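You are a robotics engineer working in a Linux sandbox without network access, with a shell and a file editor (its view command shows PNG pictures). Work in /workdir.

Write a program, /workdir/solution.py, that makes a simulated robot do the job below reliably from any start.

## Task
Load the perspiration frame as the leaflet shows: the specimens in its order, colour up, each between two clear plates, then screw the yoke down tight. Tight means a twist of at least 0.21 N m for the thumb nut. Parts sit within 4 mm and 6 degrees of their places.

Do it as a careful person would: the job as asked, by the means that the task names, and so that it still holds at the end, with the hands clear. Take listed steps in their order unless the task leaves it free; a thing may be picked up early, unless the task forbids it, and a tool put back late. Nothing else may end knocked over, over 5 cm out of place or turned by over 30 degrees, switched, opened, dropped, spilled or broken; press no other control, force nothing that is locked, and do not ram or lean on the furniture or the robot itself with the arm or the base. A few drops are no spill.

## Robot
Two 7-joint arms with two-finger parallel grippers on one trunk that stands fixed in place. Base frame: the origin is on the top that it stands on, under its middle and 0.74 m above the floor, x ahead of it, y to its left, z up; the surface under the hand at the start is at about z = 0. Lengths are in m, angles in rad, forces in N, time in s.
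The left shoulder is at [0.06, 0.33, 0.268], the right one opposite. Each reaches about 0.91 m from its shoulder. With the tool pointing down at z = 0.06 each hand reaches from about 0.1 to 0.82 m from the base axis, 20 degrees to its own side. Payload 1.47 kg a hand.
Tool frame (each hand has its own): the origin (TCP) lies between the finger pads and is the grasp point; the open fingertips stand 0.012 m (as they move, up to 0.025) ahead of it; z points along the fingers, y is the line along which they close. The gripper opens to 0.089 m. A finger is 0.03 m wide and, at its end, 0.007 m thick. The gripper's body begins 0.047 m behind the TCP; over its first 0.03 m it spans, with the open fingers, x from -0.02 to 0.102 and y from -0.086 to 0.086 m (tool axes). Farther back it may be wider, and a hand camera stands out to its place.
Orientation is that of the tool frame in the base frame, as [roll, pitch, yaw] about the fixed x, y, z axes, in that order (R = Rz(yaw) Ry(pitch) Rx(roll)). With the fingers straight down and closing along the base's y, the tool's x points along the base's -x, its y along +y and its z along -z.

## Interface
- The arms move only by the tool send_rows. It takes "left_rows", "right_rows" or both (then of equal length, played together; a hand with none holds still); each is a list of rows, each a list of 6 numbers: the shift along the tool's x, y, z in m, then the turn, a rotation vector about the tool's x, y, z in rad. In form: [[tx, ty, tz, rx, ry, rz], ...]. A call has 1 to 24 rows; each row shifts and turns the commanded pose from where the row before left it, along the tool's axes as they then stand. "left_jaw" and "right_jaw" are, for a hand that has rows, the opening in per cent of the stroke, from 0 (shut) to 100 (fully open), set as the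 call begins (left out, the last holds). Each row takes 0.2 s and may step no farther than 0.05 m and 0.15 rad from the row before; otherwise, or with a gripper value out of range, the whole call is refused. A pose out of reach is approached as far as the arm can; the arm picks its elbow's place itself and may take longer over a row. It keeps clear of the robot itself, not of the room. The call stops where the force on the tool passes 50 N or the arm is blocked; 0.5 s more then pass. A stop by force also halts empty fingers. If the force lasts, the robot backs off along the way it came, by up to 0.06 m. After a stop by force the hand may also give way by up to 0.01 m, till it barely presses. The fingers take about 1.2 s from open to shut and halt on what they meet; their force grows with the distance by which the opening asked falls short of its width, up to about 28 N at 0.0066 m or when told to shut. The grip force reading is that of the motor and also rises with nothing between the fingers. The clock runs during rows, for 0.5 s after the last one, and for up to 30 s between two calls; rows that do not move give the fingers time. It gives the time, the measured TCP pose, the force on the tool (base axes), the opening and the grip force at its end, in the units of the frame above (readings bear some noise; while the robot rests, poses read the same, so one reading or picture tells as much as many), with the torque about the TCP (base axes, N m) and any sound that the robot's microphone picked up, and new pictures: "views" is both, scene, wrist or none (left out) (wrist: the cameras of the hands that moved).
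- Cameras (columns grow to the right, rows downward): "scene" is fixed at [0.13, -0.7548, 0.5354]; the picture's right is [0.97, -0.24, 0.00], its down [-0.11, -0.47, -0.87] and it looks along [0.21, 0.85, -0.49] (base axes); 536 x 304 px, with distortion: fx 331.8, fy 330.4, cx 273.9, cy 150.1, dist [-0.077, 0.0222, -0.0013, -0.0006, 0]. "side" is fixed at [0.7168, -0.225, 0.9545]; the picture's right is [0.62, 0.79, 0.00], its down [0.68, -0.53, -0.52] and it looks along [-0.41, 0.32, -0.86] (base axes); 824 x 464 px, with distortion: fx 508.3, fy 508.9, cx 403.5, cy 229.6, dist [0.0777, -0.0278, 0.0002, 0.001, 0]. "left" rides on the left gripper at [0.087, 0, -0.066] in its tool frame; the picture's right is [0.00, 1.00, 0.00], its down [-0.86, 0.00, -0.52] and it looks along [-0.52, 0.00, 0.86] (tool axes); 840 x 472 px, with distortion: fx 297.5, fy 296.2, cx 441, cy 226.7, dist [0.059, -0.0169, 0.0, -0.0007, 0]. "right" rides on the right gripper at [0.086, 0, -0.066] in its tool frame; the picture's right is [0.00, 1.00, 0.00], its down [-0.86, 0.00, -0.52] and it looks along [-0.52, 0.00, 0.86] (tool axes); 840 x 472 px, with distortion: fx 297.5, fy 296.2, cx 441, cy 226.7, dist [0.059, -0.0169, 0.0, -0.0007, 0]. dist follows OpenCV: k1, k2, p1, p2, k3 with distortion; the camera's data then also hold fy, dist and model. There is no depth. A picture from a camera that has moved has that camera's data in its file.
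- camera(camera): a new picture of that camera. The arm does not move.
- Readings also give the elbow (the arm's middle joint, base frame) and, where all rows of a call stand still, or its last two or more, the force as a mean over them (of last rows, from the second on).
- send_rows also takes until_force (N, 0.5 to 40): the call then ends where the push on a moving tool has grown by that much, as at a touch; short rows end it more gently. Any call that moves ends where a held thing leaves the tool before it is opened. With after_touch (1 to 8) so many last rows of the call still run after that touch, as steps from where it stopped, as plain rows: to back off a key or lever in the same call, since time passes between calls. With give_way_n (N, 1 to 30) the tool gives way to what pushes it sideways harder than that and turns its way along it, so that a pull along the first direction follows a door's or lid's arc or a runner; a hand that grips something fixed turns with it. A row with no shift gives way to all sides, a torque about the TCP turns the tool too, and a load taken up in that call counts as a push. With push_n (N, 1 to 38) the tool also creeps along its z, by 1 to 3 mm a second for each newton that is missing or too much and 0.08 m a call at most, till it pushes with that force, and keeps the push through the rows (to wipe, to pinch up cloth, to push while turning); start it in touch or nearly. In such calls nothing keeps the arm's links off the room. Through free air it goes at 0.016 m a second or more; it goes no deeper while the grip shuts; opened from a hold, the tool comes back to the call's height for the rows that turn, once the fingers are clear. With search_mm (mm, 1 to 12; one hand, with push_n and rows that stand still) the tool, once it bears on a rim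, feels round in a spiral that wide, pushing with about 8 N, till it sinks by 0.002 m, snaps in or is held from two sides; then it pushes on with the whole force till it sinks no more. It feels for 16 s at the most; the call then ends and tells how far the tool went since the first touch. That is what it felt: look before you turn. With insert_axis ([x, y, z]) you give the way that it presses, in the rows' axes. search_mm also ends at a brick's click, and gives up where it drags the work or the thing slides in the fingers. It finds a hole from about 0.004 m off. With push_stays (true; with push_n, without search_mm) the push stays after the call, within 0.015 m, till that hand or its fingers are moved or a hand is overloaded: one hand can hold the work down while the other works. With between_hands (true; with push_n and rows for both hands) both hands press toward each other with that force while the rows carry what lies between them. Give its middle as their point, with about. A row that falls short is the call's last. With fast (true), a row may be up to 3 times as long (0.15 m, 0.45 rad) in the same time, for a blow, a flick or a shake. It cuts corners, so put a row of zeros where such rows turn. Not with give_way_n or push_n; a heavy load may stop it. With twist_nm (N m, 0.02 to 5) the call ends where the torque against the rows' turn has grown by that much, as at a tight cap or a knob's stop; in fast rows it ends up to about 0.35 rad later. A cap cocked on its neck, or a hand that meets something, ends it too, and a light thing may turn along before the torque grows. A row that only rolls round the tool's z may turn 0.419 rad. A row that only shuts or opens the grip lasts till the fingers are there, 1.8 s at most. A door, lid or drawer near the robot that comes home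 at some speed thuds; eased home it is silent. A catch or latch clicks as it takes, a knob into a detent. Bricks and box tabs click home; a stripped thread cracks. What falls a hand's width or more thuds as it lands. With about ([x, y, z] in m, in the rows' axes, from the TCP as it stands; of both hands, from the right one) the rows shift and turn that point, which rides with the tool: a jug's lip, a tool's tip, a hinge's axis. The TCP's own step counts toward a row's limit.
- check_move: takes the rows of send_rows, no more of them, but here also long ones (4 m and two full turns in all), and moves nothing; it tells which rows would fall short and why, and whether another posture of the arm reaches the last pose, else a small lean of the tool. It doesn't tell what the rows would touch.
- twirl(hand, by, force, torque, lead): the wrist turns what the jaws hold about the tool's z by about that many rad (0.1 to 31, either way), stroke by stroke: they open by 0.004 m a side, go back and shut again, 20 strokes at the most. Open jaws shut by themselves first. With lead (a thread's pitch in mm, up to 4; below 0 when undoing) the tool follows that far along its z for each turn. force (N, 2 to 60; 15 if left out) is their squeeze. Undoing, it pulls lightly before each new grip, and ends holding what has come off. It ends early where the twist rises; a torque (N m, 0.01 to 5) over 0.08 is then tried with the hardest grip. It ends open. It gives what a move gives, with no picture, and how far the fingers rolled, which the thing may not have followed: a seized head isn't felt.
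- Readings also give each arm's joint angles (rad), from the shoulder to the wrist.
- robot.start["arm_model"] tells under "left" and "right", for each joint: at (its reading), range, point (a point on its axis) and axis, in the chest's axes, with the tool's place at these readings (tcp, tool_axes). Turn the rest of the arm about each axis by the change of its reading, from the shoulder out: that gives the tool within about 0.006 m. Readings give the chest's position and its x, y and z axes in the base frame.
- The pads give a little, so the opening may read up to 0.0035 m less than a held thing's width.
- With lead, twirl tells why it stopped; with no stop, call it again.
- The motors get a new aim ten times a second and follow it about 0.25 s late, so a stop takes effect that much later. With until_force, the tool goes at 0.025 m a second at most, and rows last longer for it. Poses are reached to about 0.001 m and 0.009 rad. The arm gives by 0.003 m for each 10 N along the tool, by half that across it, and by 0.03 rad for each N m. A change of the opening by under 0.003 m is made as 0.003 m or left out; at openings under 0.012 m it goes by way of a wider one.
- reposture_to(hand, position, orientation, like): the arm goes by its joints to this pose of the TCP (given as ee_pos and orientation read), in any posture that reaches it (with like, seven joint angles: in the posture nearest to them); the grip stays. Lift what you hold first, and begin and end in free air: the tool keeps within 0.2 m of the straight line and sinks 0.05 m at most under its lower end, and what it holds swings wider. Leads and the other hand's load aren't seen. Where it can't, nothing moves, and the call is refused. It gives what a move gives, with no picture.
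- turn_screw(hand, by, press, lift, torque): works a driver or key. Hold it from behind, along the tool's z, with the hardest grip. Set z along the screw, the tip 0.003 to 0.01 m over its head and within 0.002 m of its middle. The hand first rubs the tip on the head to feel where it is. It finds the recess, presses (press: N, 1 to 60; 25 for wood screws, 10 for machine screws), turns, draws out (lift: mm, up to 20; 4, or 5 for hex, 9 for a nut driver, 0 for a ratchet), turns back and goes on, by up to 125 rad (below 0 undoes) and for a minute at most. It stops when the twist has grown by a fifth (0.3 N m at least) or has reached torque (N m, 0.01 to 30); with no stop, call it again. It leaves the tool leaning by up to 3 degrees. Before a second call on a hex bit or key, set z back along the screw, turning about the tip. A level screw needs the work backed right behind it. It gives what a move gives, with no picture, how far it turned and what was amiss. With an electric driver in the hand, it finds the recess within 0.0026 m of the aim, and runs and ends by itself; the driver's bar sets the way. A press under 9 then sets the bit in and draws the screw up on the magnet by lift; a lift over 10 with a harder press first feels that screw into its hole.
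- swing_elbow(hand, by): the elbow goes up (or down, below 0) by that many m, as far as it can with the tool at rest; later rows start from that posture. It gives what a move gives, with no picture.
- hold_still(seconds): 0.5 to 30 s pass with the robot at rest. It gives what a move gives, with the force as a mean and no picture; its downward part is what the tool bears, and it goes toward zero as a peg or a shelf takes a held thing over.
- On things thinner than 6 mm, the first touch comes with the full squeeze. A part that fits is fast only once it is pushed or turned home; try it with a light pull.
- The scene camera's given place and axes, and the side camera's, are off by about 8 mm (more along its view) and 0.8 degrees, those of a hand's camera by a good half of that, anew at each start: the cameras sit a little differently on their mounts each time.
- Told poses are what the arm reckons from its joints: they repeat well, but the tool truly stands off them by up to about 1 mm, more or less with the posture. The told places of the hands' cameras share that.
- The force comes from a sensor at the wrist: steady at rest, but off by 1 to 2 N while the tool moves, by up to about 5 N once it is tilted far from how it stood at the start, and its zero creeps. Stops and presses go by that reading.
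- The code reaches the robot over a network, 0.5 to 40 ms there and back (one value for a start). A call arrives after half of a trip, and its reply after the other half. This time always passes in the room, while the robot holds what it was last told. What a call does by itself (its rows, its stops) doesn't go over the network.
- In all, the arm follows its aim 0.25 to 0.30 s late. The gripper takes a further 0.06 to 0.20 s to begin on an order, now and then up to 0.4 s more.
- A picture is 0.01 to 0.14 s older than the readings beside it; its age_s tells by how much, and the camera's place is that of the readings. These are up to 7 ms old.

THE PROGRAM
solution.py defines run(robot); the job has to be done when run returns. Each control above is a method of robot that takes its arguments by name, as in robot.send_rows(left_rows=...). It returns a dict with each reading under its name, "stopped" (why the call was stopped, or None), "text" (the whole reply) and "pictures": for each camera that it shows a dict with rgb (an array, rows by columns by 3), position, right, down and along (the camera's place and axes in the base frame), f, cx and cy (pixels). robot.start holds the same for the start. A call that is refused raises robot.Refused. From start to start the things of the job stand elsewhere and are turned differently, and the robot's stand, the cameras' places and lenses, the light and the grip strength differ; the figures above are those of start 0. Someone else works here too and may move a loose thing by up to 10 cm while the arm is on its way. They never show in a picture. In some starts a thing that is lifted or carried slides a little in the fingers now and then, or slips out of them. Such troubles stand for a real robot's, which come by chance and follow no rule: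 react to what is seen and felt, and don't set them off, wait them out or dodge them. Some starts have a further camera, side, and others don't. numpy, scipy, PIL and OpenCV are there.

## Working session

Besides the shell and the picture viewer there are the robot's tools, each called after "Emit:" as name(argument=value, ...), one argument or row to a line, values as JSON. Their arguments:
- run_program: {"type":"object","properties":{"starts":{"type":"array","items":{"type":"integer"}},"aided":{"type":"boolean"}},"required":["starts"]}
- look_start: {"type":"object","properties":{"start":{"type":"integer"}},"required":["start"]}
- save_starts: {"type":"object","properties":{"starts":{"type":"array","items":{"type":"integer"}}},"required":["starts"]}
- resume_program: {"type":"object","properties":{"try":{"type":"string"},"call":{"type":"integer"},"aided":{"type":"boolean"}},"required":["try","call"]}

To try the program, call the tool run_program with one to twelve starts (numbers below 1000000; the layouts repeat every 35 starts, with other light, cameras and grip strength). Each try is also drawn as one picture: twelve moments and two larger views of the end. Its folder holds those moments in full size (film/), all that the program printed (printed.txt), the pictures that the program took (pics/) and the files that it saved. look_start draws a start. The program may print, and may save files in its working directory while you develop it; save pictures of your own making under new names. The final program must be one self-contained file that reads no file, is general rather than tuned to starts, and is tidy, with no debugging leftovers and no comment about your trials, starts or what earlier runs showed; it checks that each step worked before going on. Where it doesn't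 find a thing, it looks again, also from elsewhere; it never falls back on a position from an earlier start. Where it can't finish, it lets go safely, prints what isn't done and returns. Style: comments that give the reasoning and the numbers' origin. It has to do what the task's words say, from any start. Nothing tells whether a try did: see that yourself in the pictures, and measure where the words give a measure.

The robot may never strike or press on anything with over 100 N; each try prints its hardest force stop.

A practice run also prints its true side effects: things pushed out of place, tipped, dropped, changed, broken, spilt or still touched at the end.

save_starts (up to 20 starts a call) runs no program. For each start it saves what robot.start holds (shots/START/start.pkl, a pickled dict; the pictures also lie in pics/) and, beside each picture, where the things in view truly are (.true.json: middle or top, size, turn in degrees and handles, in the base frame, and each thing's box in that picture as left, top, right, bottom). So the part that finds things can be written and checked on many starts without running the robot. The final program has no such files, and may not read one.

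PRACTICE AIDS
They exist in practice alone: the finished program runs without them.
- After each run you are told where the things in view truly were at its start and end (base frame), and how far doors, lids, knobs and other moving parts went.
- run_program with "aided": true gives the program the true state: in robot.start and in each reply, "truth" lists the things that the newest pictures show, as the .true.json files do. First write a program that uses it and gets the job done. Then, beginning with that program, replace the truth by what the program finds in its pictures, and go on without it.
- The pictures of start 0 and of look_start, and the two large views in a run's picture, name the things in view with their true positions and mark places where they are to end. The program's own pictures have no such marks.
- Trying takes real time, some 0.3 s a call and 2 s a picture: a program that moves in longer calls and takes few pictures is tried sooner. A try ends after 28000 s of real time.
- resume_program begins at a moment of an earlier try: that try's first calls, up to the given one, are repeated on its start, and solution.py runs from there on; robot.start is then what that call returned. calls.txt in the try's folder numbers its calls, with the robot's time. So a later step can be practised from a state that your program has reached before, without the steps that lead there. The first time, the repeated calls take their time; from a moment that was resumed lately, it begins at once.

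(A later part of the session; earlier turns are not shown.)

```bash
cd /workdir; cat dev/p1_core.py
```

```text
"""Load a perspiration frame as its leaflet shows and screw the yoke down.

The hand cameras find the parts and read the leaflet. Each part is pinched across its width,
measured again in the fingers just above the frame, and lowered until it is felt to seat.
Lengths are in m, angles in rad, forces in N; poses are 4 x 4 matrices in the base frame.
"""
import contextlib
import copy
import itertools
from dataclasses import dataclass

import cv2
import numpy as np
from scipy.optimize import least_squares
from scipy.spatial.transform import Rotation

# ----------------------------------------------------------------------------------------------
# The kit's dimensions. A part's origin is the middle of its underside, its x runs along it.
# ----------------------------------------------------------------------------------------------
RACK_TOP = 0.012                       # rails on which plates and specimens wait
STUD_X, STUD_TOP = 0.0625, 0.090       # the two studs; a plate has 1 mm of play at each
PIN_X, PIN_Y, PIN_TOP = 0.040, 0.0325, 0.060     # the four guide pins, with as much play
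LEAFLET_WIDTH, LEAFLET_HEIGHT = 0.42, 0.265
LEAFLET_LEAN = np.radians(30)          # backward from its foot edge
WALL = 0.23                            # behind that edge: its 0.19 m stand and the top's rim


@dataclass(frozen=True)
class Kind:
    name: str
    length: float
    width: float
    thickness: float        # up to the face whose outline is seen
    rest: float             # the height of its underside where it waits
    hue: float = None       # in degrees, against the grey top; None for bare metal
    chamfer: float = 0.0007


FRAME = Kind("frame", 0.170, 0.090, 0.014, 0.0)
PLATE = Kind("clear plate", 0.115, 0.058, 0.005, RACK_TOP, 190, 0.0004)
SPECIMENS = [Kind(f"{colour} specimen", 0.100, 0.040, 0.0024, RACK_TOP, angle, 0.0)
             for colour, angle in (("red", 1), ("yellow", 51), ("green", 130), ("blue", 226))]
BACK = Kind("specimen's back", 0.100, 0.040, 0.0024, 0.0, 45, 0.0)
PRESSURE_PLATE = Kind("pressure plate", 0.115, 0.058, 0.006, RACK_TOP, None, 0.0004)
YOKE = Kind("yoke", 0.158, 0.026, 0.008, 0.0, 207, 0.0004)
NUT = Kind("thumb nut", 0.030, 0.030, 0.016, 0.0, 48)
UPTURNED_NUT = Kind("upturned nut", 0.030, 0.030, 0.016, 0.0, 48)
KIT = {FRAME: 1, PLATE: 5, **dict.fromkeys(SPECIMENS, 1), PRESSURE_PLATE: 1, YOKE: 1, NUT: 2}
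BOSS_X, BOSS_TOP = 0.033, 0.022        # the pressure plate's two black spring bosses
NUT_BORE, YOKE_BORE = 0.0085, 0.010
PITCH, LEAD_IN = 0.00125, 0.004        # M8; a nut sinks that far before its thread bears
HUB_HEIGHT, HUB_WIDTH = 0.005, 0.018   # the boss under a nut's knurled head

# The robot's figures, from its data sheet.
STROKE = 0.0889
ROW_STEP, ROW_TURN, MAX_ROWS = 0.045, 0.135, 24     # a tenth under the limits of a row
STILL = [0.0] * 6
NEAR, FAR = 0.24, 0.70                 # the ring round a shoulder that an upright hand works in
TRAVEL_Z = 0.14                        # fingertips and load then pass 25 mm over the studs
RISKY = 50                             # the cost of a way that is only a last resort


class Trouble(Exception):
    """A step that could not be done."""


class NoWay(Trouble):
    """An arm can't get to a pose."""


class Missing(Trouble):
    """Something that the job needs is nowhere to be seen."""


class Dropped(Trouble):
    """The fingers have lost their part."""


# ----------------------------------------------------------------------------------------------
# Poses
# ----------------------------------------------------------------------------------------------
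def rotation(vector):
    return cv2.Rodrigues(np.asarray(vector, float))[0]


def rotation_vector(matrix):
    return Rotation.from_matrix(matrix).as_rotvec()


def make_pose(position=(0, 0, 0), matrix=None):
    pose = np.eye(4)
    pose[:3, 3] = position
    if matrix is not None:
        pose[:3, :3] = matrix
    return pose


def flat_pose(x, y, z, yaw):
    return make_pose((x, y, z), rotation((0, 0, yaw)))


def nudge(change):
    """The pose of a small shift (first three numbers) and turn (last three)."""
    return make_pose(change[:3], rotation(change[3:6]))


def inverse(pose):
    return make_pose(-pose[:3, :3].T @ pose[:3, 3], pose[:3, :3].T)


def apply(pose, points):
    return np.asarray(points) @ pose[:3, :3].T + pose[:3, 3]


def shifted(pose, x=0.0, y=0.0, z=0.0):
    return make_pose(pose[:3, 3] + (x, y, z), pose[:3, :3])


def at_height(pose, z):
    return shifted(pose, z=z - pose[2, 3])


def heading(pose):
    """The yaw of a part, or of a hand (the way its camera faces), read from the y axis."""
    return np.arctan2(-pose[0, 1], pose[1, 1])


def direction(angle):
    return np.array([np.cos(angle), np.sin(angle)])


def corners(length, width, low, high):
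    return np.array(list(itertools.product((length / 2, -length / 2), (width / 2, -width / 2),
                                           (low, high))))


def wrap(angle):
    return (angle + np.pi) % (2 * np.pi) - np.pi


FINGERS_DOWN = make_pose(matrix=np.diag([-1.0, 1.0, -1.0]))


def hand_pose(x, y, z, yaw, lean=0.0):
    """Fingers down, the camera facing along yaw; a lean swings the fingertips that way."""
    return flat_pose(x, y, z, yaw) @ nudge((0, 0, 0, 0, -lean, 0)) @ FINGERS_DOWN


def between(start, end, step, turn):
    """Poses at even steps along the straight way from start (left out) to end."""
    shift = end[:3, 3] - start[:3, 3]
    swing = rotation_vector(start[:3, :3].T @ end[:3, :3])
    count = max(1, int(np.ceil(max(np.linalg.norm(shift) / step, np.linalg.norm(swing) / turn))))
    return [make_pose(start[:3, 3] + shift * k, start[:3, :3] @ rotation(swing * k))
            for k in np.arange(1, count + 1) / count]


def subdivide(start, poses, step, turn):
    return [p for a, b in zip([start] + poses, poses) for p in between(a, b, step, turn)]


def as_rows(start, poses):
    steps = [inverse(a) @ b for a, b in zip([start] + poses, poses)]
    return [s[:3, 3].tolist() + rotation_vector(s[:3, :3]).tolist() for s in steps]


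def fingertip(gap):
    """How far the fingertips stand ahead of the TCP. They ride on 55 mm links, which gives
    the data sheet's 12 mm when open and its 25 mm at the most."""
    across = 0.0355 - (STROKE - gap) / 2
    return np.sqrt(0.055 ** 2 - across ** 2) - 0.030


def hand_balls(tool, gap, load=None):
    """Balls (x, y, z, radius) that cover the hand with its camera, and the ends of a load."""
    balls = [(0, 0, -0.11, 0.05), (0, 0, -0.07, 0.035), (0.087, 0, -0.074, 0.024),
             (0.062, 0, -0.105, 0.022), (-0.052, 0, -0.09, 0.025)]
    for side in (1, -1):
        balls += [(0, side * (gap / 2 + 0.006), 0.004, 0.017),
                  (0, side * (gap / 2 + 0.014), -0.03, 0.022),
                  (0, side * (gap / 2 + 0.016), -0.06, 0.026)]
        if load:
            balls.append((side * (load.length - load.width) / 2, 0, 0.02, load.width / 2))
    balls = np.array(balls)
    return np.c_[apply(tool, balls[:, :3]), balls[:, 3]]


# ----------------------------------------------------------------------------------------------
# One arm: its readings, its kinematics and its plain moves
# ----------------------------------------------------------------------------------------------
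class Arm:
    def __init__(self, robot, readings, side):
        self.robot, self.readings, self.side = robot, readings, side
        self.outward = 1 if side == "left" else -1
        model = robot.start["arm_model"][side]
        chest = make_pose(robot.start["chest position"], np.array(robot.start["chest axes"]).T)
        self.points = apply(chest, model["point"])
        self.axes = np.array(model["axis"]) @ chest[:3, :3].T
        self.axes /= np.linalg.norm(self.axes, axis=1, keepdims=True)
        self.zero = np.array(model["at"])
        self.tool = chest @ make_pose(model["tcp"], np.array(model["tool_axes"]).T)
        self.low, self.high = np.array(model["range"]).T
        self.low[3] = 0.45          # with a straighter elbow the arm is slow, and falls short
        self.shoulder = self.points[0]
        picture = robot.start["pictures"][side]
        axes = np.array([picture[name] for name in ("right", "down", "along")]).T
        camera = make_pose(picture["position"], Rotation.from_matrix(axes).as_matrix())
        self.mount = inverse(self.pose) @ camera     # as told; calibrating corrects it
        self.calibrated = False
        self.cast = np.zeros(3)                      # the camera's tint on the grey top
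        self.shade = None                            # and how bright that is to it
        self.load = None                             # the kind of part in the fingers,
        self.grip = None                             # its pose in the tool's axes,
        self.span = None                             # and how wide it is between them
        self.target = self.pose                      # where the next rows will start from

    @property
    def pose(self):
        turn = Rotation.from_euler("xyz", self.readings[self.side + "_orientation"])
        return make_pose(self.readings[self.side + "_ee_pos"], turn.as_matrix())

    @property
    def joints(self):
        return np.array(self.readings[self.side + "_joint angles"])

    @property
    def gap(self):
        return self.readings[self.side + "_finger_gap"]

    @property
    def force(self):
        return np.array(self.readings[self.side + "_ft_force"])

    @property
    def torque(self):
        return np.array(self.readings[self.side + "_torque"])

    def polar(self, point):
        """Distance and bearing of a point from the shoulder's upright axis."""
        x, y = point[:2] - self.shoulder[:2]
        return np.hypot(x, y), np.arctan2(y, x)

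    def around(self, radius, bearing):
        return self.shoulder[:2] + radius * direction(bearing)

    def over(self, pose, z):
        """A pose at a height over another, drawn in where the wrist can't be that far out."""
        radius, bearing = self.polar(apply(pose, (0, 0, -0.25)))
        return at_height(shifted(pose, *min(0, FAR - 0.01 - radius) * direction(bearing)), z)

    def with_eye_at(self, eye, yaw, lean):
        """The pose of the hand that has its camera at a place."""
        tool = hand_pose(0, 0, 0, yaw, lean)
        return shifted(tool, *(eye - (tool @ self.mount)[:3, 3]))

    def forward(self, joints):
        """The joints' points and axes, and the tool's pose, at these joint angles."""
        turn, shift = np.eye(3), np.zeros(3)
        points, axes = np.empty((7, 3)), np.empty((7, 3))
        for i, angle in enumerate(joints - self.zero):
            points[i], axes[i] = turn @ self.points[i] + shift, turn @ self.axes[i]
            turn = turn @ rotation(self.axes[i] * angle)
            shift = points[i] - turn @ self.points[i]
        return points, axes, make_pose(shift, turn) @ self.tool

    def solve(self, pose, joints, rounds=12, locked=None):
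        """Joint angles near the given ones that reach the pose (damped least squares), or None.
        One joint may be locked."""
        joints, free = np.array(joints, float), np.arange(7) != locked
        for _ in range(rounds):
            points, axes, tool = self.forward(joints)
            miss = np.r_[pose[:3, 3] - tool[:3, 3],
                         0.3 * rotation_vector(pose[:3, :3] @ tool[:3, :3].T)]
            if np.linalg.norm(miss) < 0.001:
                return joints
            jacobian = np.vstack([np.cross(axes, tool[:3, 3] - points).T, 0.3 * axes.T]) * free
            step = jacobian.T @ np.linalg.solve(jacobian @ jacobian.T + 1e-4 * np.eye(6), miss)
            joints += step / max(1.0, np.abs(step).max() / 0.4)
        return None

    def follow(self, joints, poses):
        """The postures that the arm takes along a string of poses, or None. With a joint at the
        end of its range the robot may stand still or throw its elbow about, so that won't do."""
        postures, least = [], min(0.04, self.slack(joints) - 0.005)
        for pose in subdivide(self.forward(joints)[2], poses, 0.04, 0.3):
            joints = self.solve(pose, joints)
            if joints is None or self.slack(joints) < least:
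                return None
            postures.append(joints)
        return postures

    def slack(self, joints):
        """How far the joint nearest to an end of its range is from it."""
        return min((joints - self.low).min(), (self.high - joints).min())

    def postures(self, pose):
        """Postures that reach a pose, told apart by the forearm's roll: with the elbow upright,
        or swung to either side."""
        radius, bearing = self.polar(pose[:3, 3])
        stretch = np.interp(radius, (0.2, 0.7), (0.0, 1.0))
        seeds = [(-0.5 * roll, 1.8 * stretch - 0.6, roll, 2.8 - 2.2 * stretch, roll, 0.9, 0.0)
                 for roll in (0.0, 0.4, -0.4, 0.9, -0.9)]
        found = []
        for seed in np.array(seeds):
            seed[0] -= self.outward * bearing
            points, axes, tool = self.forward(seed)
            seed[6] = wrap(heading(pose) - heading(tool)) * np.sign(axes[6, 2])
            joints = self.solve(pose, seed, rounds=30, locked=4)
            if joints is None:
                continue
            joints[[0, 2, 6]] = wrap(joints[[0, 2, 6]])
            if self.slack(joints) > 0.05 and all(np.abs(joints - f).max() > 0.1 for f in found):
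                found.append(joints)
        return found

    def through(self, poses):
        """Strings of postures along the poses, spreading from the one nearest to the column,
        where the choice is narrowest."""
        first = int(np.argmin([self.polar(p[:3, 3])[0] + 0.1 * p[2, 3] for p in poses]))
        for joints in self.postures(poses[first]):
            back, on = self.follow(joints, poses[first::-1]), self.follow(joints, poses[first:])
            if back and on:
                yield back[::-1] + on

    def balls(self, joints, gap):
        """Balls that cover the links, and those that cover the hand."""
        points, axes, tool = self.forward(joints)
        elbow, wrist, flange = points[3], points[4], points[6]
        forearm = wrist - 0.26 * axes[4] * np.sign(axes[4] @ (wrist - elbow))
        chain = [((self.shoulder + points[2]) / 2, 0.07), (points[2], 0.07), (elbow, 0.085),
                 (forearm, 0.06), ((2 * forearm + wrist) / 3, 0.055),
                 ((forearm + 2 * wrist) / 3, 0.055), (wrist, 0.07),
                 (flange - 0.08 * tool[:3, 2], 0.05), (flange, 0.045)]
        return np.array([np.r_[p, r] for p, r in chain]), hand_balls(tool, gap, self.load)

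    def call(self, control, **arguments):
        """Give an order, keep its readings and return why it stopped, if it did."""
        reply = getattr(self.robot, control)(**arguments)
        self.readings.update(reply)
        if reply["stopped"] or control != "send_rows" or "push_n" in arguments:
            self.target = self.pose
        if self.load and "left the tool" in (reply["stopped"] or ""):
< truncated lines 343-395 >
...e):
        """Screw on what is between the fingers. Returns whether the twist rose to torque. A weak
        squeeze would let them slide round a tight nut unawares, so it grows with the torque."""
        stopped = self.call("twirl", hand=self.side, by=float(angle), lead=1000 * PITCH,
                            torque=torque, force=float(np.clip(300 * torque, 15, 60)))
        return "torque asked" in (stopped or "")

    def swing_to(self, joints):
        """Go to a posture by the joints. The robot refuses a swing that takes the tool 0.2 m off
        the straight line, so a wide one is made in parts."""
        change = np.abs(joints - self.joints)
        parts = int(change.max() > 0.03) + int(change[:6].max() / 0.9)
        for posture in np.linspace(self.joints, joints, parts + 1)[1:]:
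            pose = self.forward(posture)[2]
            angles = Rotation.from_matrix(pose[:3, :3]).as_euler("xyz")
            stopped = self.call("reposture_to", hand=self.side, position=pose[:3, 3].tolist(),
                                orientation=angles.tolist(), like=posture.tolist())
            if stopped:
                raise Trouble(stopped)

    def accepts(self, poses):
        """Whether the robot's own check finds the whole way in reach and clear of itself."""
        rows = as_rows(self.pose, poses)
        reply = self.robot.check_move(**{self.side + "_rows": rows})
        return "fall short" not in reply["text"]


# ----------------------------------------------------------------------------------------------
# Finding ways that keep clear of the room
# ----------------------------------------------------------------------------------------------
def rod_clearance(balls, start, end, radius):
    start, along = np.asarray(start, float), np.subtract(end, start)
    share = np.clip((balls[:, :3] - start) @ along / (along @ along), 0, 1)
    distance = np.linalg.norm(balls[:, :3] - start - share[:, None] * along, axis=1)
    return (distance - balls[:, 3] - radius).min()


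class Pilot:
    """Plans the arms' ways. The robot keeps clear of itself, but knows nothing of the room."""

    def __init__(self, robot):
        self.robot = robot
        readings = dict(robot.start)
        self.arms = [Arm(robot, readings, side) for side in ("left", "right")]
        self.leaflet = None     # origin in the middle of its foot edge, x pointing behind it
        self.wall = None        # its distance from that edge

    def set_room(self, leaflet):
        """The wall can't be nearer to a shoulder than the 0.13 m that its arm takes up."""
        self.leaflet = leaflet
        shoulders = apply(inverse(leaflet), [arm.shoulder for arm in self.arms])
        self.wall = max(WALL, shoulders[:, 0].max() + 0.13)

    def other(self, arm):
        return self.arms[arm is self.arms[0]]

    def room_clearance(self, links, hand):
        """The least distance of the arm from the top, the leaflet and the wall behind that."""
        least = (links[:, 2] - links[:, 3]).min()
        if self.leaflet is not None:
            balls = np.vstack([links, hand])
            x, y, z = apply(inverse(self.leaflet), balls[:, :3]).T
            before = z * np.sin(LEAFLET_LEAN) - x * np.cos(LEAFLET_LEAN)
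            outside = np.maximum.reduce([before, z - LEAFLET_HEIGHT, -x])
            beside = np.abs(y) - LEAFLET_WIDTH / 2
            wedge = np.hypot(np.maximum(outside, 0), np.maximum(beside, 0))
            least = min(least, (wedge - balls[:, 3]).min(), (self.wall - x - balls[:, 3]).min())
        return least

    def own_clearance(self, arm, links, hand, other):
        """A rough measure of the room that the robot's own check will find: from the arm's
        column, the mast between the arms, and the other arm with its column and shoulder."""
        column = rod_clearance(hand, np.r_[arm.shoulder[:2], 0], arm.shoulder, 0.066)
        folded = np.linalg.norm(links[6, :3] - arm.shoulder) - 0.138
        balls = np.vstack([links, hand])
        mast = rod_clearance(balls, (0, 0, 0), (-0.1, 0, 0.9), 0.05)
        shoulder = self.other(arm).shoulder
        apart = np.linalg.norm(balls[:, None, :3] - other[:, :3], axis=2) - other[:, 3]
        return min(column, folded, mast, (apart.min(1) - balls[:, 3]).min() - 0.01,
                   rod_clearance(balls, np.r_[shoulder[:2], 0], shoulder, 0.07),
                   rod_clearance(balls, shoulder, shoulder + (0, 0, 0.01), 0.145))

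    def crowding(self, arm, postures, gap, alone=False):
        """What it costs that these postures come close to something; infinite if they meet it."""
        room = own = np.inf
        other = np.vstack(self.other(arm).balls(self.other(arm).joints, STROKE))
        other = other[:1] if alone else other
        for joints in postures:
            links, hand = arm.balls(joints, gap)
            room = min(room, self.room_clearance(links, hand))
            own = min(own, self.own_clearance(arm, links, hand, other))
        if room < 0.002 or own < -0.02:
            return np.inf
        return 60 * max(0, 0.025 - room) + 100 * max(0, 0.01 - own)

    def judge(self, arm, postures, gap, alone=False):
        """How awkward it is to go through these postures by rows; infinite if they won't do.
        An elbow that is swung far to the side brings the forearm down on the shoulder. And there
        is no telling the robot's way where the wrist turns over, or where the upper arm comes
        upright with the elbow swung."""
        if postures is None:
            return np.inf
        _, lean, spin, _, roll, _, _ = np.array(postures).T
        swung = np.abs(np.sin(lean) * np.sin(spin)).max()
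        risky = swung > 0.8 or np.abs([spin, roll]).max() > 1.8 or (np.abs(np.diff(spin)) > 0.4).any()
        slack = min(arm.slack(q) for q in postures)
        return (RISKY * risky + 15 * max(0, 0.3 - slack) ** 1.5 + 10 * max(0, swung - 0.6)
                + self.crowding(arm, postures, gap, alone))

    def routes(self, arm, goal):
        """Ways to a goal: low or over the leaflet, straight or round the shoulder, and with
        the wrist turning either way."""
        start = arm.pose
        turn = wrap(heading(goal) - heading(start))
        (r0, a0), (r1, a1) = arm.polar(start[:3, 3]), arm.polar(goal[:3, 3])
        upright = [rotation((0, 0, -heading(p))) @ p[:3, :3] for p in (start, goal)]
        tilt = rotation_vector(upright[0].T @ upright[1])
        for floor in (TRAVEL_Z, 0.22, 0.34):
            z0, z1 = max(floor, start[2, 3]), max(floor, goal[2, 3])
            for swing, bent in itertools.product((turn, turn - np.copysign(2 * np.pi, turn)),
                                                 (False, True)):
                route = [at_height(start, z0)]
                for k in np.arange(1, 7) / 6:
                    place = start[:2, 3] + k * (goal[:2, 3] - start[:2, 3])
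                    if bent:
                        radius = max(r0 + k * (r1 - r0), 0.24 if k < 1 else 0)
                        place = arm.around(radius, a0 + k * (a1 - a0))
                    matrix = (rotation((0, 0, heading(start) + k * swing)) @ upright[0]
                              @ rotation(k * tilt))
                    route.append(make_pose(np.r_[place, z0 + k * (z1 - z0)], matrix))
                yield floor, route + [goal]

    def by_rows(self, arm, options, gap):
        """The best way to the first pose of an option without a change of posture: the option,
        the route, and how awkward the rest of the option is then."""
        ranked = []
        for index, poses in enumerate(options):
            lowest = np.inf
            for floor, route in self.routes(arm, poses[0]):
                if floor > lowest:
                    break
                there = arm.follow(arm.joints, route)
                work = self.judge(arm, there and arm.follow(there[-1], poses), gap)
                way = self.judge(arm, there, gap) if work < np.inf else np.inf
                if way < np.inf:
                    travel = np.abs(np.diff([arm.joints] + there, axis=0)).sum()
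                    ranked.append((work + 0.5 * way + 0.1 * travel + 0.05 * index, index, route,
                                   work + RISKY * (way >= RISKY)))
                if way < 1:
                    lowest = floor
        for _, index, route, work in sorted(ranked, key=lambda entry: entry[0])[:6]:
            if arm.accepts(route + options[index][1:]):
                return index, route, work
        return None, None, np.inf

    def stages(self, arm, pose):
        """Free places near the arm's column, where it can change its posture."""
        bearing = arm.polar(pose[:3, 3])[1]
        for aside in (0.0, 0.5, -0.5, 1.0, -1.0):
            place = arm.around(0.27, bearing + aside)
            yield hand_pose(*place, 0.23, heading(pose) + aside)

    def new_postures(self, arm, options, gap):
        """Postures at a stage from which an option can be done, the best first, each with how
        awkward the option is then. For a small change the hand can stay where it is."""
        ranked, here = [], at_height(arm.pose, max(arm.pose[2, 3], 0.2))
        for index, poses in enumerate(options):
            lift = at_height(poses[0], max(poses[0][2, 3], TRAVEL_Z))
            for postures in arm.through(poses):
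                work = self.judge(arm, postures, gap)
                if work >= RISKY:
                    continue
                for number, stage in enumerate([here, *self.stages(arm, poses[0])]):
                    back = arm.follow(postures[0], [lift, stage])
                    way = self.judge(arm, back, gap)
                    change = np.abs(back[-1] - arm.joints)[:6] if back else None
                    if way < RISKY and (stage is not here or change.max() < 0.9):
                        ranked.append((work + 0.5 * way + 0.1 * change.sum() + 0.3 * number
                                       + 0.05 * index, stage, back[-1], work))
                        break
        distinct_ones = []
        for _, stage, joints, work in sorted(ranked, key=lambda entry: entry[0]):
            if all(np.abs(joints - other).max() > 0.5 for _, other, _ in distinct_ones):
                distinct_ones.append((stage, joints, work))
        return distinct_ones

    def in_reach(self, arm, options, gap):
        """Whether some posture does one of the options, wherever the other arm is now."""
        return any(self.judge(arm, postures, gap, alone=True) < RISKY
                   for poses in options for postures in arm.through(poses))

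    def swings(self, arm, stage, joints):
        """Strings of postures that lead to one at a stage: straight; by turning the whole arm
        to where there is more room, and by way of the plainest posture there; or high up."""
        yield [joints]
        now, then = (arm.polar(pose[:3, 3])[1] for pose in (arm.pose, stage))
        for bearing in sorted((now, then, 0, 0.6, -0.6), key=lambda b: abs(b - now) + abs(b - then)):
            first, last = (q + arm.outward * (at - bearing) * np.eye(7)[0]
                           for q, at in ((arm.joints, now), (joints, then)))
            plain = arm.postures(hand_pose(*arm.around(0.27, bearing), 0.23, bearing))[0]
            plain[6] = (first[6] + last[6]) / 2
            yield [first, plain, last, joints]
        yield [np.r_[q[:3], 1.9, q[4:]] for q in (arm.joints, joints)] + [joints]

    def change_posture(self, arm, stage, joints, gap):
        """Swing by the joints to a posture at a stage, from a stage, if that is clear."""
        near = [[s] for s in self.stages(arm, make_pose(stage[:3, 3], arm.pose[:3, :3]))]
        near += [[s] for s in self.stages(arm, arm.pose)]
        stays = np.linalg.norm((stage - arm.pose)[:2, 3]) < 0.005
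        route = [stage] if stays else self.by_rows(arm, near, gap)[1]
        self.run(arm, route or [at_height(arm.pose, max(arm.pose[2, 3], 0.23))])
        for way in self.swings(arm, stage, joints):
            swing = np.vstack([np.linspace(a, b, 12) for a, b in zip([arm.joints] + way, way)])
            tools = np.array([arm.forward(posture)[2] for posture in swing])
            level = not arm.load or (tools[:, 2, :3] @ arm.grip[:3, 2]).min() > np.cos(0.9)
            if (level and tools[:, 2, 3].min() > TRAVEL_Z + 0.03 and min(map(arm.slack, way)) > 0
                    and self.crowding(arm, swing, gap) < 1.3):
                with contextlib.suppress(self.robot.Refused):
                    for posture in way:
                        arm.swing_to(posture)
                return
        log('  NOTE no swing', arm.joints)  #DBG

    @staticmethod
    def run(arm, route, **options):
        """Follow a route. An arm that meets something on it goes back a hand's width."""
        passed = [arm.pose] + subdivide(arm.pose, route, ROW_STEP, ROW_TURN)
        stopped = arm.move(route, **options)
        if stopped:
            here = np.argmin([np.linalg.norm(pose - arm.pose) for pose in passed])
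            arm.move(passed[max(0, here - 2):here + 1][::-1])
            raise Trouble(stopped)

    def go(self, arm, options, gap=None):
        """Bring the hand to the first pose of one of the options (each a list of poses), such
        that the rest can follow in straight lines. Returns which option it took."""
        width = arm.gap if gap is None else gap
        index, route, work = self.by_rows(arm, options, width)
        for stage, joints, better in self.new_postures(arm, options, width)[:5] if work > 1 else []:
            if work > 1 and better < work - 0.6:
                log('  reposture', arm.side, joints, round(work, 1), round(better, 1))  #DBG
                self.change_posture(arm, stage, joints, width)
                index, route, work = self.by_rows(arm, options, width)
        if route is None:
            raise NoWay(f"the {arm.side} hand finds no way there")
        self.run(arm, route, gap=gap)
        return index

    def park(self, arm):
        """Take an arm off to its own side, so far that its elbow leaves the middle free or,
        where a wall is there, up along the wall."""
        for far, aside, z in ((0.53, 1.0, 0.28), (0.36, 0.9, 0.24), (0.42, 0.0, 0.46)):
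            place = arm.around(far, arm.outward * aside)
            if np.linalg.norm(arm.pose[:3, 3] - np.r_[place, z]) < 0.02:
                return
            with contextlib.suppress(NoWay):
                self.go(arm, [[hand_pose(*place, z, arm.outward * aside + turn)]
                              for turn in (0, 0.8, -0.8, 1.6, -1.6)])
                for plain in arm.postures(arm.pose)[:1]:
                    plain[6] = arm.joints[6]
                    elbows = [arm.forward(joints)[0][3] for joints in (arm.joints, plain)]
                    if arm.outward * (elbows[1] - elbows[0])[1] > 0.02:
                        self.change_posture(arm, arm.pose, plain, arm.gap)
                return
```

```bash
cd /workdir; sed -n 340,400p dev/p1_core.py
```

```text
        if reply["stopped"] or control != "send_rows" or "push_n" in arguments:
            self.target = self.pose
        if self.load and "left the tool" in (reply["stopped"] or ""):
            raise Dropped(f"the {self.load.name} has slipped out of the fingers")
        return reply["stopped"]

    def send(self, rows, gap=None, **options):
        if gap is not None:
            options[self.side + "_jaw"] = float(np.clip(100 * gap / STROKE, 0, 100))
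        for first in range(0, len(rows), MAX_ROWS):
            options[self.side + "_rows"] = rows[first:first + MAX_ROWS]
            stopped = self.call("send_rows", **options)
            if stopped:
                return stopped
        return None

    def move(self, poses, step=ROW_STEP, **options):
        """Go straight from pose to pose. The arm follows 0.3 s late and pictures are up to
        0.14 s old, so two still rows end the move."""
        start = self.target
        rows = as_rows(start, subdivide(start, poses, step, ROW_TURN))
        guess = self.follow(self.joints, poses); q0 = self.joints  #DBG
        stopped = self.send(rows + [STILL] * 2, **options)
        if guess and not stopped and np.linalg.norm(self.forward(guess[-1])[0][3] - self.forward(self.joints)[0][3]) > 0.04: log('  IK', self.side, len(rows), q0, guess[-1], self.joints)  #DBG
        if not stopped:
            # Rows go on from the commanded pose, round which the joints stick by half a
            # millimetre. Over short moves the readings are averaged to know that pose.
            miss = inverse(poses[-1]) @ self.pose
            miss = np.r_[miss[:3, 3], rotation_vector(miss[:3, :3])]
            way = np.linalg.norm(self.pose[:3, 3] - start[:3, 3]) + 10 * np.linalg.norm(miss[:3])
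            self.target = poses[-1] @ nudge(min(1, 0.15 + way / 0.04) * miss)
            if np.linalg.norm(miss[:3]) > 0.007:        # more than it gives under a touch
                raise NoWay(f"the {self.side} hand falls short")
        return stopped

    def feel_down(self, goal, step, up=(0, 0, 1)):
        """Go down to a pose, or until something is touched; returns whether it was. The force
        reads up to 2 N off in motion, so a touch counts when a second try gets no farther."""
        height = lambda: (self.pose - goal)[:3, 3] @ up
        for _ in range(5):
            before = height()
            line = [shifted(goal, *np.multiply(up, max(before - 0.0005, 0))), goal]
            if not self.move(line, step=step, until_force=3.5):
                return False
            if height() > before - 0.0006:
                break
        return True

    def set_gap(self, gap):
        return self.send([STILL], gap=gap)

    def holds(self):
        """The pads give a little, so the opening may read 3.5 mm under a part's width."""
        return self.gap > self.span - 0.0045

    def twirl(self, angle, torque):
        """Screw on what is between the fingers. Returns whether the twist rose to torque. A weak
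        squeeze would let them slide round a tight nut unawares, so it grows with the torque."""
        stopped = self.call("twirl", hand=self.side, by=float(angle), lead=1000 * PITCH,
                            torque=torque, force=float(np.clip(300 * torque, 15, 60)))
        return "torque asked" in (stopped or "")
```

```bash
cd /workdir; sed -n 1,480p dev/p3_job.py
```

```text
# ----------------------------------------------------------------------------------------------
# The job
# ----------------------------------------------------------------------------------------------
SURE = 0.55                  # this share of an outline on edges is a fit; chance gives a third
SPARE_GAP = 0.014            # leaves a finger 7 mm to the part and more to its neighbours
SQUEEZE = 0.008              # over the 6.6 mm that give the full grip
TRAIL = 0.15                 # the frame follows a stud like a trailer of this length
SNUG, TIGHT = 0.05, 0.27     # N m: a nut that just bears, and a quarter more than is asked


def nut_turns(x):
    """Headings for the hand at a stud, first those that put the camera over the frame."""
    return [turn + np.pi * (x < 0) for turn in (0, 0.5, -0.5, 1.0, -1.0, 1.5, -1.5)]


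def on_edge(point, yaw, lean, gap):
    """The pose of a leaning hand that has the edge of its fingertips, the one away from the
    camera, at a point."""
    tool = hand_pose(0, 0, 0, yaw, lean)
    return shifted(tool, *(point - apply(tool, (-0.015, 0, fingertip(gap)))))


def pinch(part, turn, along=0.0, roll=0.0, pitch=0.0, lean=0.0):
    """The tool's pose for a pinch across a part, by default square to it and at its middle.
    The fingertips come just under a thin part on its rails, and stay clear of the top and of
    what a part will be set on. A hand that leans (its camera on top) bites with the corner of
    its pads, so it reaches up to 5 mm deeper, and has the middle of that bite on the part's."""
    kind = part.kind
    tips = {PLATE: -0.0005, PRESSURE_PLATE: 0.0, YOKE: 0.001, NUT: 0.005}.get(kind, -0.001)
    tips -= abs(np.sin(roll)) * kind.width / 2 + abs(np.sin(pitch)) * 0.01 + min(lean / 60, 0.005)
    edge = (0.015 * (1 - lean / 0.8), 0, max(tips, 0.0005 - part.place[2]))
    return (part.pose @ nudge((along, 0, 0, roll, pitch, 0)) @ flat_pose(0, 0, 0, turn)
            @ on_edge(edge, 0, -lean, kind.width))


def drawn_back(tool, distance):
    return tool @ make_pose((0, 0, -distance))


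def way_down(arm, tool):
    """The poses by which the hand comes to a pinch: from above, and at last along its axis."""
    near = drawn_back(tool, 0.03)
    return [arm.over(near, max(TRAVEL_Z, tool[2, 3] + 0.07)), near, tool]


class Job:
    def __init__(self, robot):
        self.robot, self.pilot = robot, Pilot(robot)
        self.wanted = dict(KIT)     # how many of each kind are still lying about
        self.parts = []             # those of them whose place is known
        self.top = Top()
        self.first_seen = None      # the frame as it stood when the top was first mapped
        self.frame = None           # the frame's pose
        self.confirmed = False      # whether that was just checked from above
        self.moves = 0              # how often it has been slid to a roomier place
        self.plan = []              # the kinds that go into it, from the bottom up
        self.laid = []              # those that are in it
        self.shoves = 0             # how often the last of them has been slid toward its place
        self.nuts = {}              # for each stud with a nut on it, the angle screwed so far
        self.tight = False

    def level(self, count):
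        """The height of the stack's first so many parts."""
        return FRAME.thickness + sum(BOSS_TOP if kind is PRESSURE_PLATE else kind.thickness
                                     for kind in self.laid[:count])

    @property
    def stack(self):
        return self.level(len(self.laid))

    @property
    def deck(self):
        """The height of the topmost plate's face."""
        plates = [n for n, kind in enumerate(self.laid) if kind in (PLATE, PRESSURE_PLATE)]
        return self.level(plates[-1]) + self.laid[plates[-1]].thickness if plates else self.level(0)

    def load_boxes(self, frame):
        """The corners of what is in the frame."""
        boxes = [corners(PLATE.length + 0.002, PLATE.width + 0.002, FRAME.thickness, self.deck)]
        if YOKE in self.laid:
            boxes.append(corners(YOKE.length, YOKE.width + 0.002, self.stack - YOKE.thickness,
                                 self.stack))
        boxes += [corners(NUT.length, NUT.width, self.stack, STUD_TOP + NUT.thickness) + (x, 0, 0)
                  for x in self.nuts]
        return [apply(frame, box) for box in boxes]

    def ground(self, points, parts=()):
        """The height of what is known to lie under some points."""
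        heights = np.zeros(points.shape[:-1])
        for part, top in [(Part(FRAME, self.frame), FRAME.thickness),
                          (Part(PLATE, self.frame), self.deck),
                          *((part, part.place[2] + part.kind.thickness) for part in parts)]:
            heights = np.maximum(heights, top * part.covers(points, -0.001))
        return heights

    # ---- looking

    def look(self, arm):
        return View(arm, self.robot.camera(camera=arm.side)["pictures"][arm.side])

    def look_around(self, x, y):
        """Four pictures all round from each hand. Until the wall is known the elbows stay
        upright, and only the last joint turns."""
        arms = sorted(self.pilot.arms, key=lambda arm: arm.outward * arm.pose[1, 3])
        views = []
        for arm in arms:
            self.pilot.run(arm, [at_height(arm.pose, 0.38)], gap=STROKE)
            joints = arm.postures(hand_pose(x, arm.outward * y, 0.38, np.pi))[0]
            for angle in np.copysign(1, arm.joints[6]) * np.array([2.4, 0.8, -0.8, -2.4]):
                joints[6] = angle
                arm.swing_to(joints)
                views.append(self.look(arm))
        return views

    def views_of(self, arm, point, height=0.27):
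        """Views of a place from three sides, each from 0.09 m off or as near to that as the
        arm gets with ease. The hand leans so that the place shows clear of the fingers."""
        for side in heading(arm.pose) + np.array([0, 2.1, -2.1]):
            options = []
            for z, change in itertools.product((height, 0.38), (0, 0.5, -0.5)):
                radius, bearing = arm.polar(point[:2] - 0.09 * direction(side + change))
                eye = np.r_[arm.around(np.clip(radius, 0.22, 0.6), bearing), z]
                x, y = (point - eye)[:2]
                lean = np.arctan2(np.hypot(x, y), z) - 0.4
                options.append([arm.with_eye_at(eye, np.arctan2(y, x), min(lean, 0.45))])
            try:
                self.go(arm, options, STROKE)
            except NoWay:
                continue
            view = self.look(arm)
            hide_leaflet(view, self.pilot.leaflet)
            yield view

    def handiest(self, point):
        return min(self.pilot.arms, key=lambda arm: self.strain(arm, point) + 0.5 * (
            not arm.calibrated) + np.linalg.norm(arm.pose[:3, 3] - point))

    def note(self, view, middle, reach):
        """Bring the list of parts up to date with a view."""
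        hide_leaflet(view, self.pilot.leaflet)
        for box in self.load_boxes(self.frame) if self.laid else []:
            view.hide(box)
        seen = find_parts(view, [kind for kind in KIT if self.wanted[kind]], middle, reach)
        for part in seen:       # a look from far aside counts for less
            part.score -= np.hypot(*(part.place - view.camera[:3, 3])[:2])
        for part in self.parts:
            part.score -= 0.01  # and so does an older one
        self.parts = distinct(self.parts + [part for part in seen if self.frame is None
                                            or not Part(FRAME, self.frame).covers(part.place)])

    def known(self, kind):
        parts = [part for part in self.parts if part.kind is kind]
        return [part for part in parts if part.fallen] or parts[:self.wanted[kind]]

    def hunt(self, kind, near=None):
        """Look over the top from one place after another, until a part of a kind is known."""
        places = [np.array([x, y, 0]) for x in (0.3, 0.55, 0.75) for y in (0, 0.3, -0.3, 0.6, -0.6)]
        places = [p for p in places if apply(inverse(self.pilot.leaflet), p)[0] < 0.1]
        if near is not None:
            places = [near] + sorted(places, key=lambda p: np.linalg.norm(p - near))
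        for place in places:
            if self.known(kind):
                break
            log('  NOTE hunt', kind.name, place)  #DBG
            for view in itertools.islice(self.views_of(self.handiest(place), place, 0.35), 1):
                self.note(view, place, 0.4)
                if kind in SPECIMENS and not self.known(kind):
                    for back in find_parts(view, [BACK], place, 0.4)[:1]:
                        self.find_fallen(kind, back.place, [back.pose])
        if not self.known(kind):
            raise Missing(f"no {kind.name} is to be seen")

    def survey(self):
        """Find the leaflet, the frame and the parts."""
        views = []
        for x, y in ((0.40, 0.27), (0.48, 0.20), (0.34, 0.30)):
            views += self.look_around(x, y)
            for arm in self.pilot.arms:
                grey = top_colour([view for view in views if view.arm is arm])
                arm.cast, arm.shade = arm.cast + grey - grey.mean(), grey.mean()
            leaflet = find_leaflet(views)
            if leaflet is not None:
                break
        else:
            raise Missing("the leaflet is not to be seen")
        self.pilot.set_room(leaflet)
        self.top.update(views, np.zeros(3), 1.3)
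        for view in views:
            self.note(view, view.camera[:3, 3] - 0.12 * view.tool[:3, 0], 0.48)
        log('survey', leaflet[:2, 3], [(k.name, len(self.known(k))) for k in KIT if len(self.known(k)) < KIT[k]])  #DBG
        self.hunt(FRAME)
        self.first_seen = self.known(FRAME)[0]
        self.frame, self.wanted[FRAME] = self.first_seen.pose, 0
        self.parts = [part for part in self.parts if part.kind is not FRAME]

    def read_leaflet(self):
        """Face the page from the front, leaning so that it lies clear of the fingers. Returns the
        specimens' order."""
        leaflet, views = self.pilot.leaflet, []
        for before, aside, z, lean in ((0.06, -0.05, 0.36, 0.45), (0.0, -0.08, 0.34, 0.3),
                                       (0.06, 0.05, 0.38, 0.6), (0.12, 0.0, 0.36, 0.3)):
            options = [[leaflet @ hand_pose(-before, aside, z, turn, lean)]
                       for turn in (0, 0.3, -0.3)]
            for arm in sorted(self.pilot.arms,
                              key=lambda arm: abs(arm.polar(options[0][0][:3, 3])[0] - 0.5)):
                try:
                    self.go(arm, options)
                except NoWay:
                    continue
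                views.append(self.look(arm))
                order = read_order(views, leaflet)
                if order:
                    return order
                break
        raise Missing("the leaflet's order can't be read")

    def frames_in(self, view):
        """What may be the frame: it can have been moved by 0.1 m since it was last seen."""
        return [part.pose for part in find_parts(view, [FRAME], self.frame[:3, 3], 0.24)
                if np.linalg.norm(part.place - self.frame[:3, 3]) < 0.13]

    def calibrate(self, arm):
        """Find where the camera truly sits on the tool, from views of the frame with the hand
        turned far apart. The camera stands over the frame, so that no side of it shows."""
        for _ in range(3):
            views, poses = [], []
            bearing = arm.polar(self.frame[:3, 3])[1]
            sweep = np.copysign(1, wrap(heading(arm.pose) - bearing))
            for turn, z, lean, back in ((1.3, 0.27, -0.3, 0), (2.5, 0.21, -0.38, 0),
                                        (3.8, 0.23, -0.1, 0.07), (5.0, 0.25, -0.2, 0.03)):
                yaws = bearing + sweep * turn + np.array([0, 0.4, -0.4, 0.8, -0.8])
                eyes = [np.r_[self.frame[:2, 3] - back * direction(yaw), z] for yaw in yaws]
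                try:
                    self.go(arm, [[arm.with_eye_at(*way, lean)] for way in zip(eyes, yaws)], STROKE)
                except NoWay:
                    continue
                view = self.look(arm)
                for guess in self.frames_in(view)[:1] or [self.frame]:
                    for box in self.load_boxes(guess) if self.laid else []:
                        view.hide(box)
                    # Along its line of sight, the camera may be 20 mm from its told place.
                    sight = (view.camera - guess)[:3, 3] / view.camera[2, 3]
                    fits = [measure(view, FRAME, shifted(guess, *rise * sight),
                                    (.007, .007, .006, 0, 0, .05), (0, 0, 0, .015, .015, 0))
                            for rise in (0, 0.012, -0.012, 0.024, -0.024)]
                    pose, support = max(fits, key=lambda fit: fit[1])
                    log('  calib', support, six(pose))  #DBG
                    if support > SURE:
                        views.append(view)
                        poses.append(pose)
                        self.frame = flat_pose(*pose[:2, 3], 0, heading(pose)
                                               + np.pi * (pose[:3, 0] @ self.frame[:3, 0] < 0))
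            if len(views) >= 3:
                mount, frame, misfit = fit_mount(arm, views, poses)
                log('calibrated', arm.side, misfit, six(inverse(arm.mount) @ mount), six(frame))  #DBG
                if misfit < 1.2:
                    arm.mount, arm.calibrated = mount, True
                    self.set_frame(frame)
                    return
        raise Trouble(f"the {arm.side} camera can't be calibrated")

    def set_frame(self, pose):
        """The frame looks the same from both ends; its studs keep their names."""
        self.frame = pose @ flat_pose(0, 0, 0, np.pi * (pose[:3, 0] @ self.frame[:3, 0] < 0))

    def check_frame(self, *views, guess=None, reach=0.006):
        """Measure the frame anew, in the view that shows it best. Returns whether it is about
        where it is thought to be. Its height is left a little free, for the arm's own error."""
        guess = at_height(self.frame if guess is None else guess, 0)
        fits = [measure(view.without(self.load_boxes(guess)), FRAME, guess,
                        (reach, reach, 0, 0, 0, 7 * reach), (0, 0, .002, 0, 0, 0)) for view in views]
        frame, support = max(fits, key=lambda fit: fit[1], default=(guess, 0))
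        log('  frame', round(support, 2), six(inverse(self.frame) @ frame)[[0, 1, 2, 5]], truth=(FRAME, frame))  #DBG
        if support > SURE:
            self.set_frame(frame)
        return support > SURE

    def find_frame(self):
        """Look for the frame from above, with an empty hand."""
        for view in self.views_of(self.handiest(self.frame[:3, 3]), self.frame[:3, 3], 0.3):
            for guess in [self.frame] + self.frames_in(view):
                if self.check_frame(view, guess=guess, reach=0.015):
                    self.confirmed = True
                    return
        raise Trouble("the frame is not to be seen")

    def find_fallen(self, kind, place, hints=()):
        """Find a part that may lie anyhow round a place, and put it first on the list."""
        views = list(self.views_of(self.handiest(place), place))
        if len(views) > 1:
            self.top.update(views, place, 0.2)
        others = [part.box for part in self.parts if part.kind is kind]
        hints, by_frame = list(hints), np.linalg.norm((place - self.frame[:3, 3])[:2]) < 0.25
        if by_frame:
            self.check_frame(*views)
            seats = [(0, 0, self.stack)]
            if kind is NUT:
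                seats = [(x, 0, STUD_TOP - LEAD_IN) for x in (STUD_X, -STUD_X) if x not in self.nuts]
            hints += [self.frame @ make_pose(seat) for seat in seats]
        if kind is PLATE and self.laid:
            others += self.load_boxes(self.frame)
        elif kind is NUT:
            others += self.load_boxes(self.frame)[2:]
        elif kind is PRESSURE_PLATE:
            others.append(Part(FRAME, self.frame).box)
        part = locate(views, kind, place, others, self.ground, hints)
        if kind in SPECIMENS and part.score < FOUND:
            back = locate(views, BACK, place, [], self.ground, hints)
            part = Part(kind, back.pose, back.score, fallen=True, overturned=True)
        elif kind is NUT:
            part = on_its_rim(views, part.place) or part
        log('  RECOVER', part.look.name, round(part.score, 2), six(inverse(self.frame) @ part.pose)[:3], np.degrees(np.arcsin(part.pose[2, :2])).round(), truth=(kind, part.pose)); dump(self)  #DBG
        if kind is PLATE and by_frame and (part.score < FOUND or self.is_seated(part, 0.01)):
            # One clear plate on another hardly shows, so that is settled by touch.
            rise = self.feel_stack()
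            if abs(rise - PLATE.thickness) < PLATE.thickness / 2:
                part = Part(PLATE, hints[-1], 2 * FOUND, fallen=True)
            else:
                part.score = 2 * FOUND * (rise > PLATE.thickness)
        if part.score < FOUND:
            for view in views:
                self.note(view, place, 0.35)
        else:
            self.parts.insert(0, part)
            return part
        return None

    def is_seated(self, part, within=0.003):
        """Whether a part lies in its place on top of the stack."""
        seat = self.frame @ make_pose((0, 0, self.stack))
        turn = wrap(2 * (heading(part.pose) - heading(seat))) / 2
        return (np.linalg.norm(part.place - seat[:3, 3]) < within and abs(turn) < 20 * within
                and part.pose[2, 2] > np.cos(20 * within))

    def feel_stack(self):
        """Touch the middle of the stack with shut fingers. Returns how much higher it is than
        what has been laid."""
        arm = min(self.pilot.arms, key=lambda arm: self.strain(arm, self.frame[:3, 3]))
        tools = [self.frame @ hand_pose(0, 0, self.stack + fingertip(0), turn) for turn in (0, np.pi)]
        tool = tools[self.go(arm, [[at_height(tool, TRAVEL_Z), tool] for tool in tools], 0.0)]
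        arm.feel_down(shifted(tool, z=0.012), 0.004)
        arm.feel_down(shifted(tool, z=0.001), 0.001)
        rise = (arm.pose - tool)[2, 3]
        log('  RECOVER felt', round(1000 * rise, 1))  #DBG
        self.lift(arm)
        return rise

    # ---- moving

    def go(self, arm, options, gap=None):
        self.pilot.park(self.pilot.other(arm))
        return self.pilot.go(arm, options, gap)

    def strain(self, arm, point):
        """How awkward a place is for an arm; 0 in its easy ring. Close to the column the elbow
        stands behind the shoulder, and the robot may turn it upright though a wall is there."""
        radius, bearing = arm.polar(point)
        crossing = self.pilot.other(arm).polar(point)[0] < 0.25
        elbow = np.r_[arm.around(0.8 * (radius - 0.43), bearing), 0.5, 0.085]
        cramped = self.pilot.room_clearance(elbow[None], elbow[None]) < -0.01
        return ((radius < NEAR) + 10 * max(0, NEAR - radius) + 100 * max(0, radius - FAR)
                + 0.4 * crossing + 3 * cramped)

    def serves(self, arm):
        """Whether an arm is fit to work at the frame. If not, it passes its parts to the other."""
        own, others = (self.strain(one, self.frame[:3, 3]) for one in (arm, self.pilot.other(arm)))
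        return own < 1 or own <= others

    def go_to_turn(self, arm, ways, gap=None):
        """Take one of some ways down to a stud, where the wrist has room for a long stroke."""
        for stroke in (2.6, 1.3):
            half, whole = (nudge((0, 0, 0, 0, 0, stroke * share)) for share in (0.5, 1))
            with contextlib.suppress(NoWay):
                return self.go(arm, [[above, low, low @ half, low @ whole, above @ whole]
                                     for above, low in ways], gap)
        return self.go(arm, ways, gap)

    def elbow_room(self, tool, gap):
        """How far the hand keeps from the frame's studs and pins."""
        balls = hand_balls(inverse(self.frame) @ tool, gap)
        posts = [(x, 0, STUD_TOP) for x in (STUD_X, -STUD_X)]
        posts += itertools.product((PIN_X, -PIN_X), (PIN_Y, -PIN_Y), [PIN_TOP])
        return min(rod_clearance(balls, (x, y, 0), (x, y, z), 0.004) for x, y, z in posts)

    def lift(self, arm, z=TRAVEL_Z):
        """Straight up; slowly where a part may rub on the frame's posts."""
        if np.linalg.norm((arm.pose - self.frame)[:2, 3]) < FRAME.length and arm.load:
            arm.move([at_height(arm.target, max(z, arm.pose[2, 3]))], step=0.005, until_force=12)
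        self.pilot.run(arm, [shifted(arm.target, z=0.02 * (arm.pose[2, 3] < z - 0.02)),
                             arm.over(arm.target, max(z, arm.pose[2, 3]))])

    def let_go(self, arm, kind):
        arm.load = None
        arm.set_gap(kind.width + SPARE_GAP)
        self.lift(arm)

    def free_hand(self, arm):
        """Bring a hand up, empty. With no load, it may yet be shut on a stud or a nut."""
        if arm.load:
            self.lift(arm)
            self.set_aside(arm)
        elif arm.pose[2, 3] < TRAVEL_Z - 0.005:
            arm.set_gap(arm.gap + SPARE_GAP)
            self.lift(arm)

    # ---- picking up

    def holds_for(self, part, tries):
        """Groups of ways to pinch a part (the arguments of pinch), the best first. One that has
        fallen is pinched wherever both fingers get a bite of it. The hand then needn't follow its
        tilt all the way, since the pads hold at 30 degrees to its sides. After failed tries the
        order is shuffled a little. Close to a column, only a lean makes room for the wrist, and
        far out on the top it adds to the reach."""
        kind, gap = part.kind, part.kind.width + SPARE_GAP
        turns = np.arange(8) * np.pi / 4 if kind is NUT else (0, np.pi)
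        if kind is NUT and part.pose[2, 2] < 0.1:       # on its rim, to be tipped toward the camera
            return [[(0, 0, 0, np.pi / 2)]]
        radius = min(arm.polar(part.place)[0] for arm in self.pilot.arms)
        leaning = [[(turn, 0, 0, 0, lean) for turn in turns
                    if self.elbow_room(pinch(part, turn, lean=lean), gap) > 0.003]
                   for lean in (0.25, 0.5, 0.7, 0.9)
                   if radius < NEAR or radius > FAR and part.place[2] < RACK_TOP - 0.003]
        if not part.fallen:
            room = [min(0.01, self.elbow_room(pinch(part, turn), gap)) for turn in turns]
            return [[(turn,) for turn, left in zip(turns, room) if left > max(room) - 0.003],
                    *leaning]
        roll, pitch = np.arcsin(part.pose[2, 1]), -np.arcsin(part.pose[2, 0])
        shares = lambda angle: (0, 0.35, 0.7, 1) if abs(angle) > 0.09 and kind is not NUT else (0,)
        others = [other for other in self.parts if other is not part]
        tips = corners(0.03, kind.width + 0.004, 0, 0), corners(0.03, kind.width + 0.014, 0, 0)
        landing = [(x, side * (gap / 2 + y), fingertip(gap))
                   for x in (-0.012, 0, 0.012) for y in (0.001, 0.006) for side in (1, -1)]
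        ranked, dice = [], np.random.default_rng(tries)
        for hold in itertools.product(turns, (0,) if kind is NUT else (0, .014, -.014, .03, -.03),
                                      [-roll * k for k in shares(roll) if abs(roll * k) < 0.55],
                                      [-pitch * k for k in shares(pitch)]):
            tool = pinch(part, *hold)
            ends = apply(drawn_back(tool, -fingertip(kind.width)), np.vstack(tips))
            sunk = max(0, (self.ground(ends, others) - ends[:, 2]).max())
            balls = hand_balls(shifted(tool, z=sunk), gap)[:5]
            room = min(self.elbow_room(shifted(tool, z=sunk), gap),
                       (balls[:, 2] - balls[:, 3] - self.ground(balls[:, :3])).min())
            spots = apply(shifted(tool, z=sunk), landing)       # a rail may be in the fingers' way
            blocked = ((self.top.room(spots) == 0) & (spots[:, 2] < RACK_TOP)).mean()
            merit = (min(kind.thickness - sunk, 0.003) / 0.003 + min(room, 0.006) / 0.004
                     - 4 * blocked - 10 * abs(hold[1]) - abs(hold[2]) - 0.3 * abs(hold[3])
                     - 0.5 * (1 + tool[2, 2]) + dice.normal(0, 0.15 * min(tries, 2)))
            ranked.append((merit, hold))
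        ranked.sort(key=lambda entry: -entry[0])
        log('  holds', [(round(m, 2), np.round(h, 3).tolist()) for m, h in ranked[:3]])  #DBG
        groups = []
        while ranked and len(groups) < 6:
            groups.append([hold for merit, hold in ranked[:6] if merit > ranked[0][0] - 0.5])
            del ranked[:len(groups[-1])]
        return groups[:2] + leaning + groups[2:]

    def approach(self, kind, tries):
        """Bring the handiest arm over the handiest part of a kind. Returns the arm, the part and
        the way to pinch it."""
        def effort(choice):
            arm, part = choice
            return (self.strain(arm, part.place) + 1.2 * (not self.serves(arm))
                    + min(0.4, self.strain(arm, self.frame[:3, 3]))
                    + 0.3 * abs(arm.polar(part.place)[0] - 0.45) + 0.3 * (not arm.calibrated)
                    + 0.2 * (arm.polar(arm.pose[:3, 3])[1] * arm.outward > 0.85))

        gap = kind.width + SPARE_GAP
        choices = sorted(itertools.product(self.pilot.arms, self.known(kind)), key=effort)
        groups = {part: self.holds_for(part, tries) for part in self.known(kind)}
        for rank, (arm, part) in itertools.product(range(10), choices):
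            holds = groups[part][rank] if rank < len(groups[part]) else []
            picks = [way_down(arm, pinch(part, *hold)) for hold in holds]
            if self.pilot.in_reach(arm, picks, gap):
                if not arm.calibrated:
                    self.calibrate(arm)
                with contextlib.suppress(NoWay):
                    return arm, part, holds[self.go(arm, picks, gap)]
        return None, None, None
```

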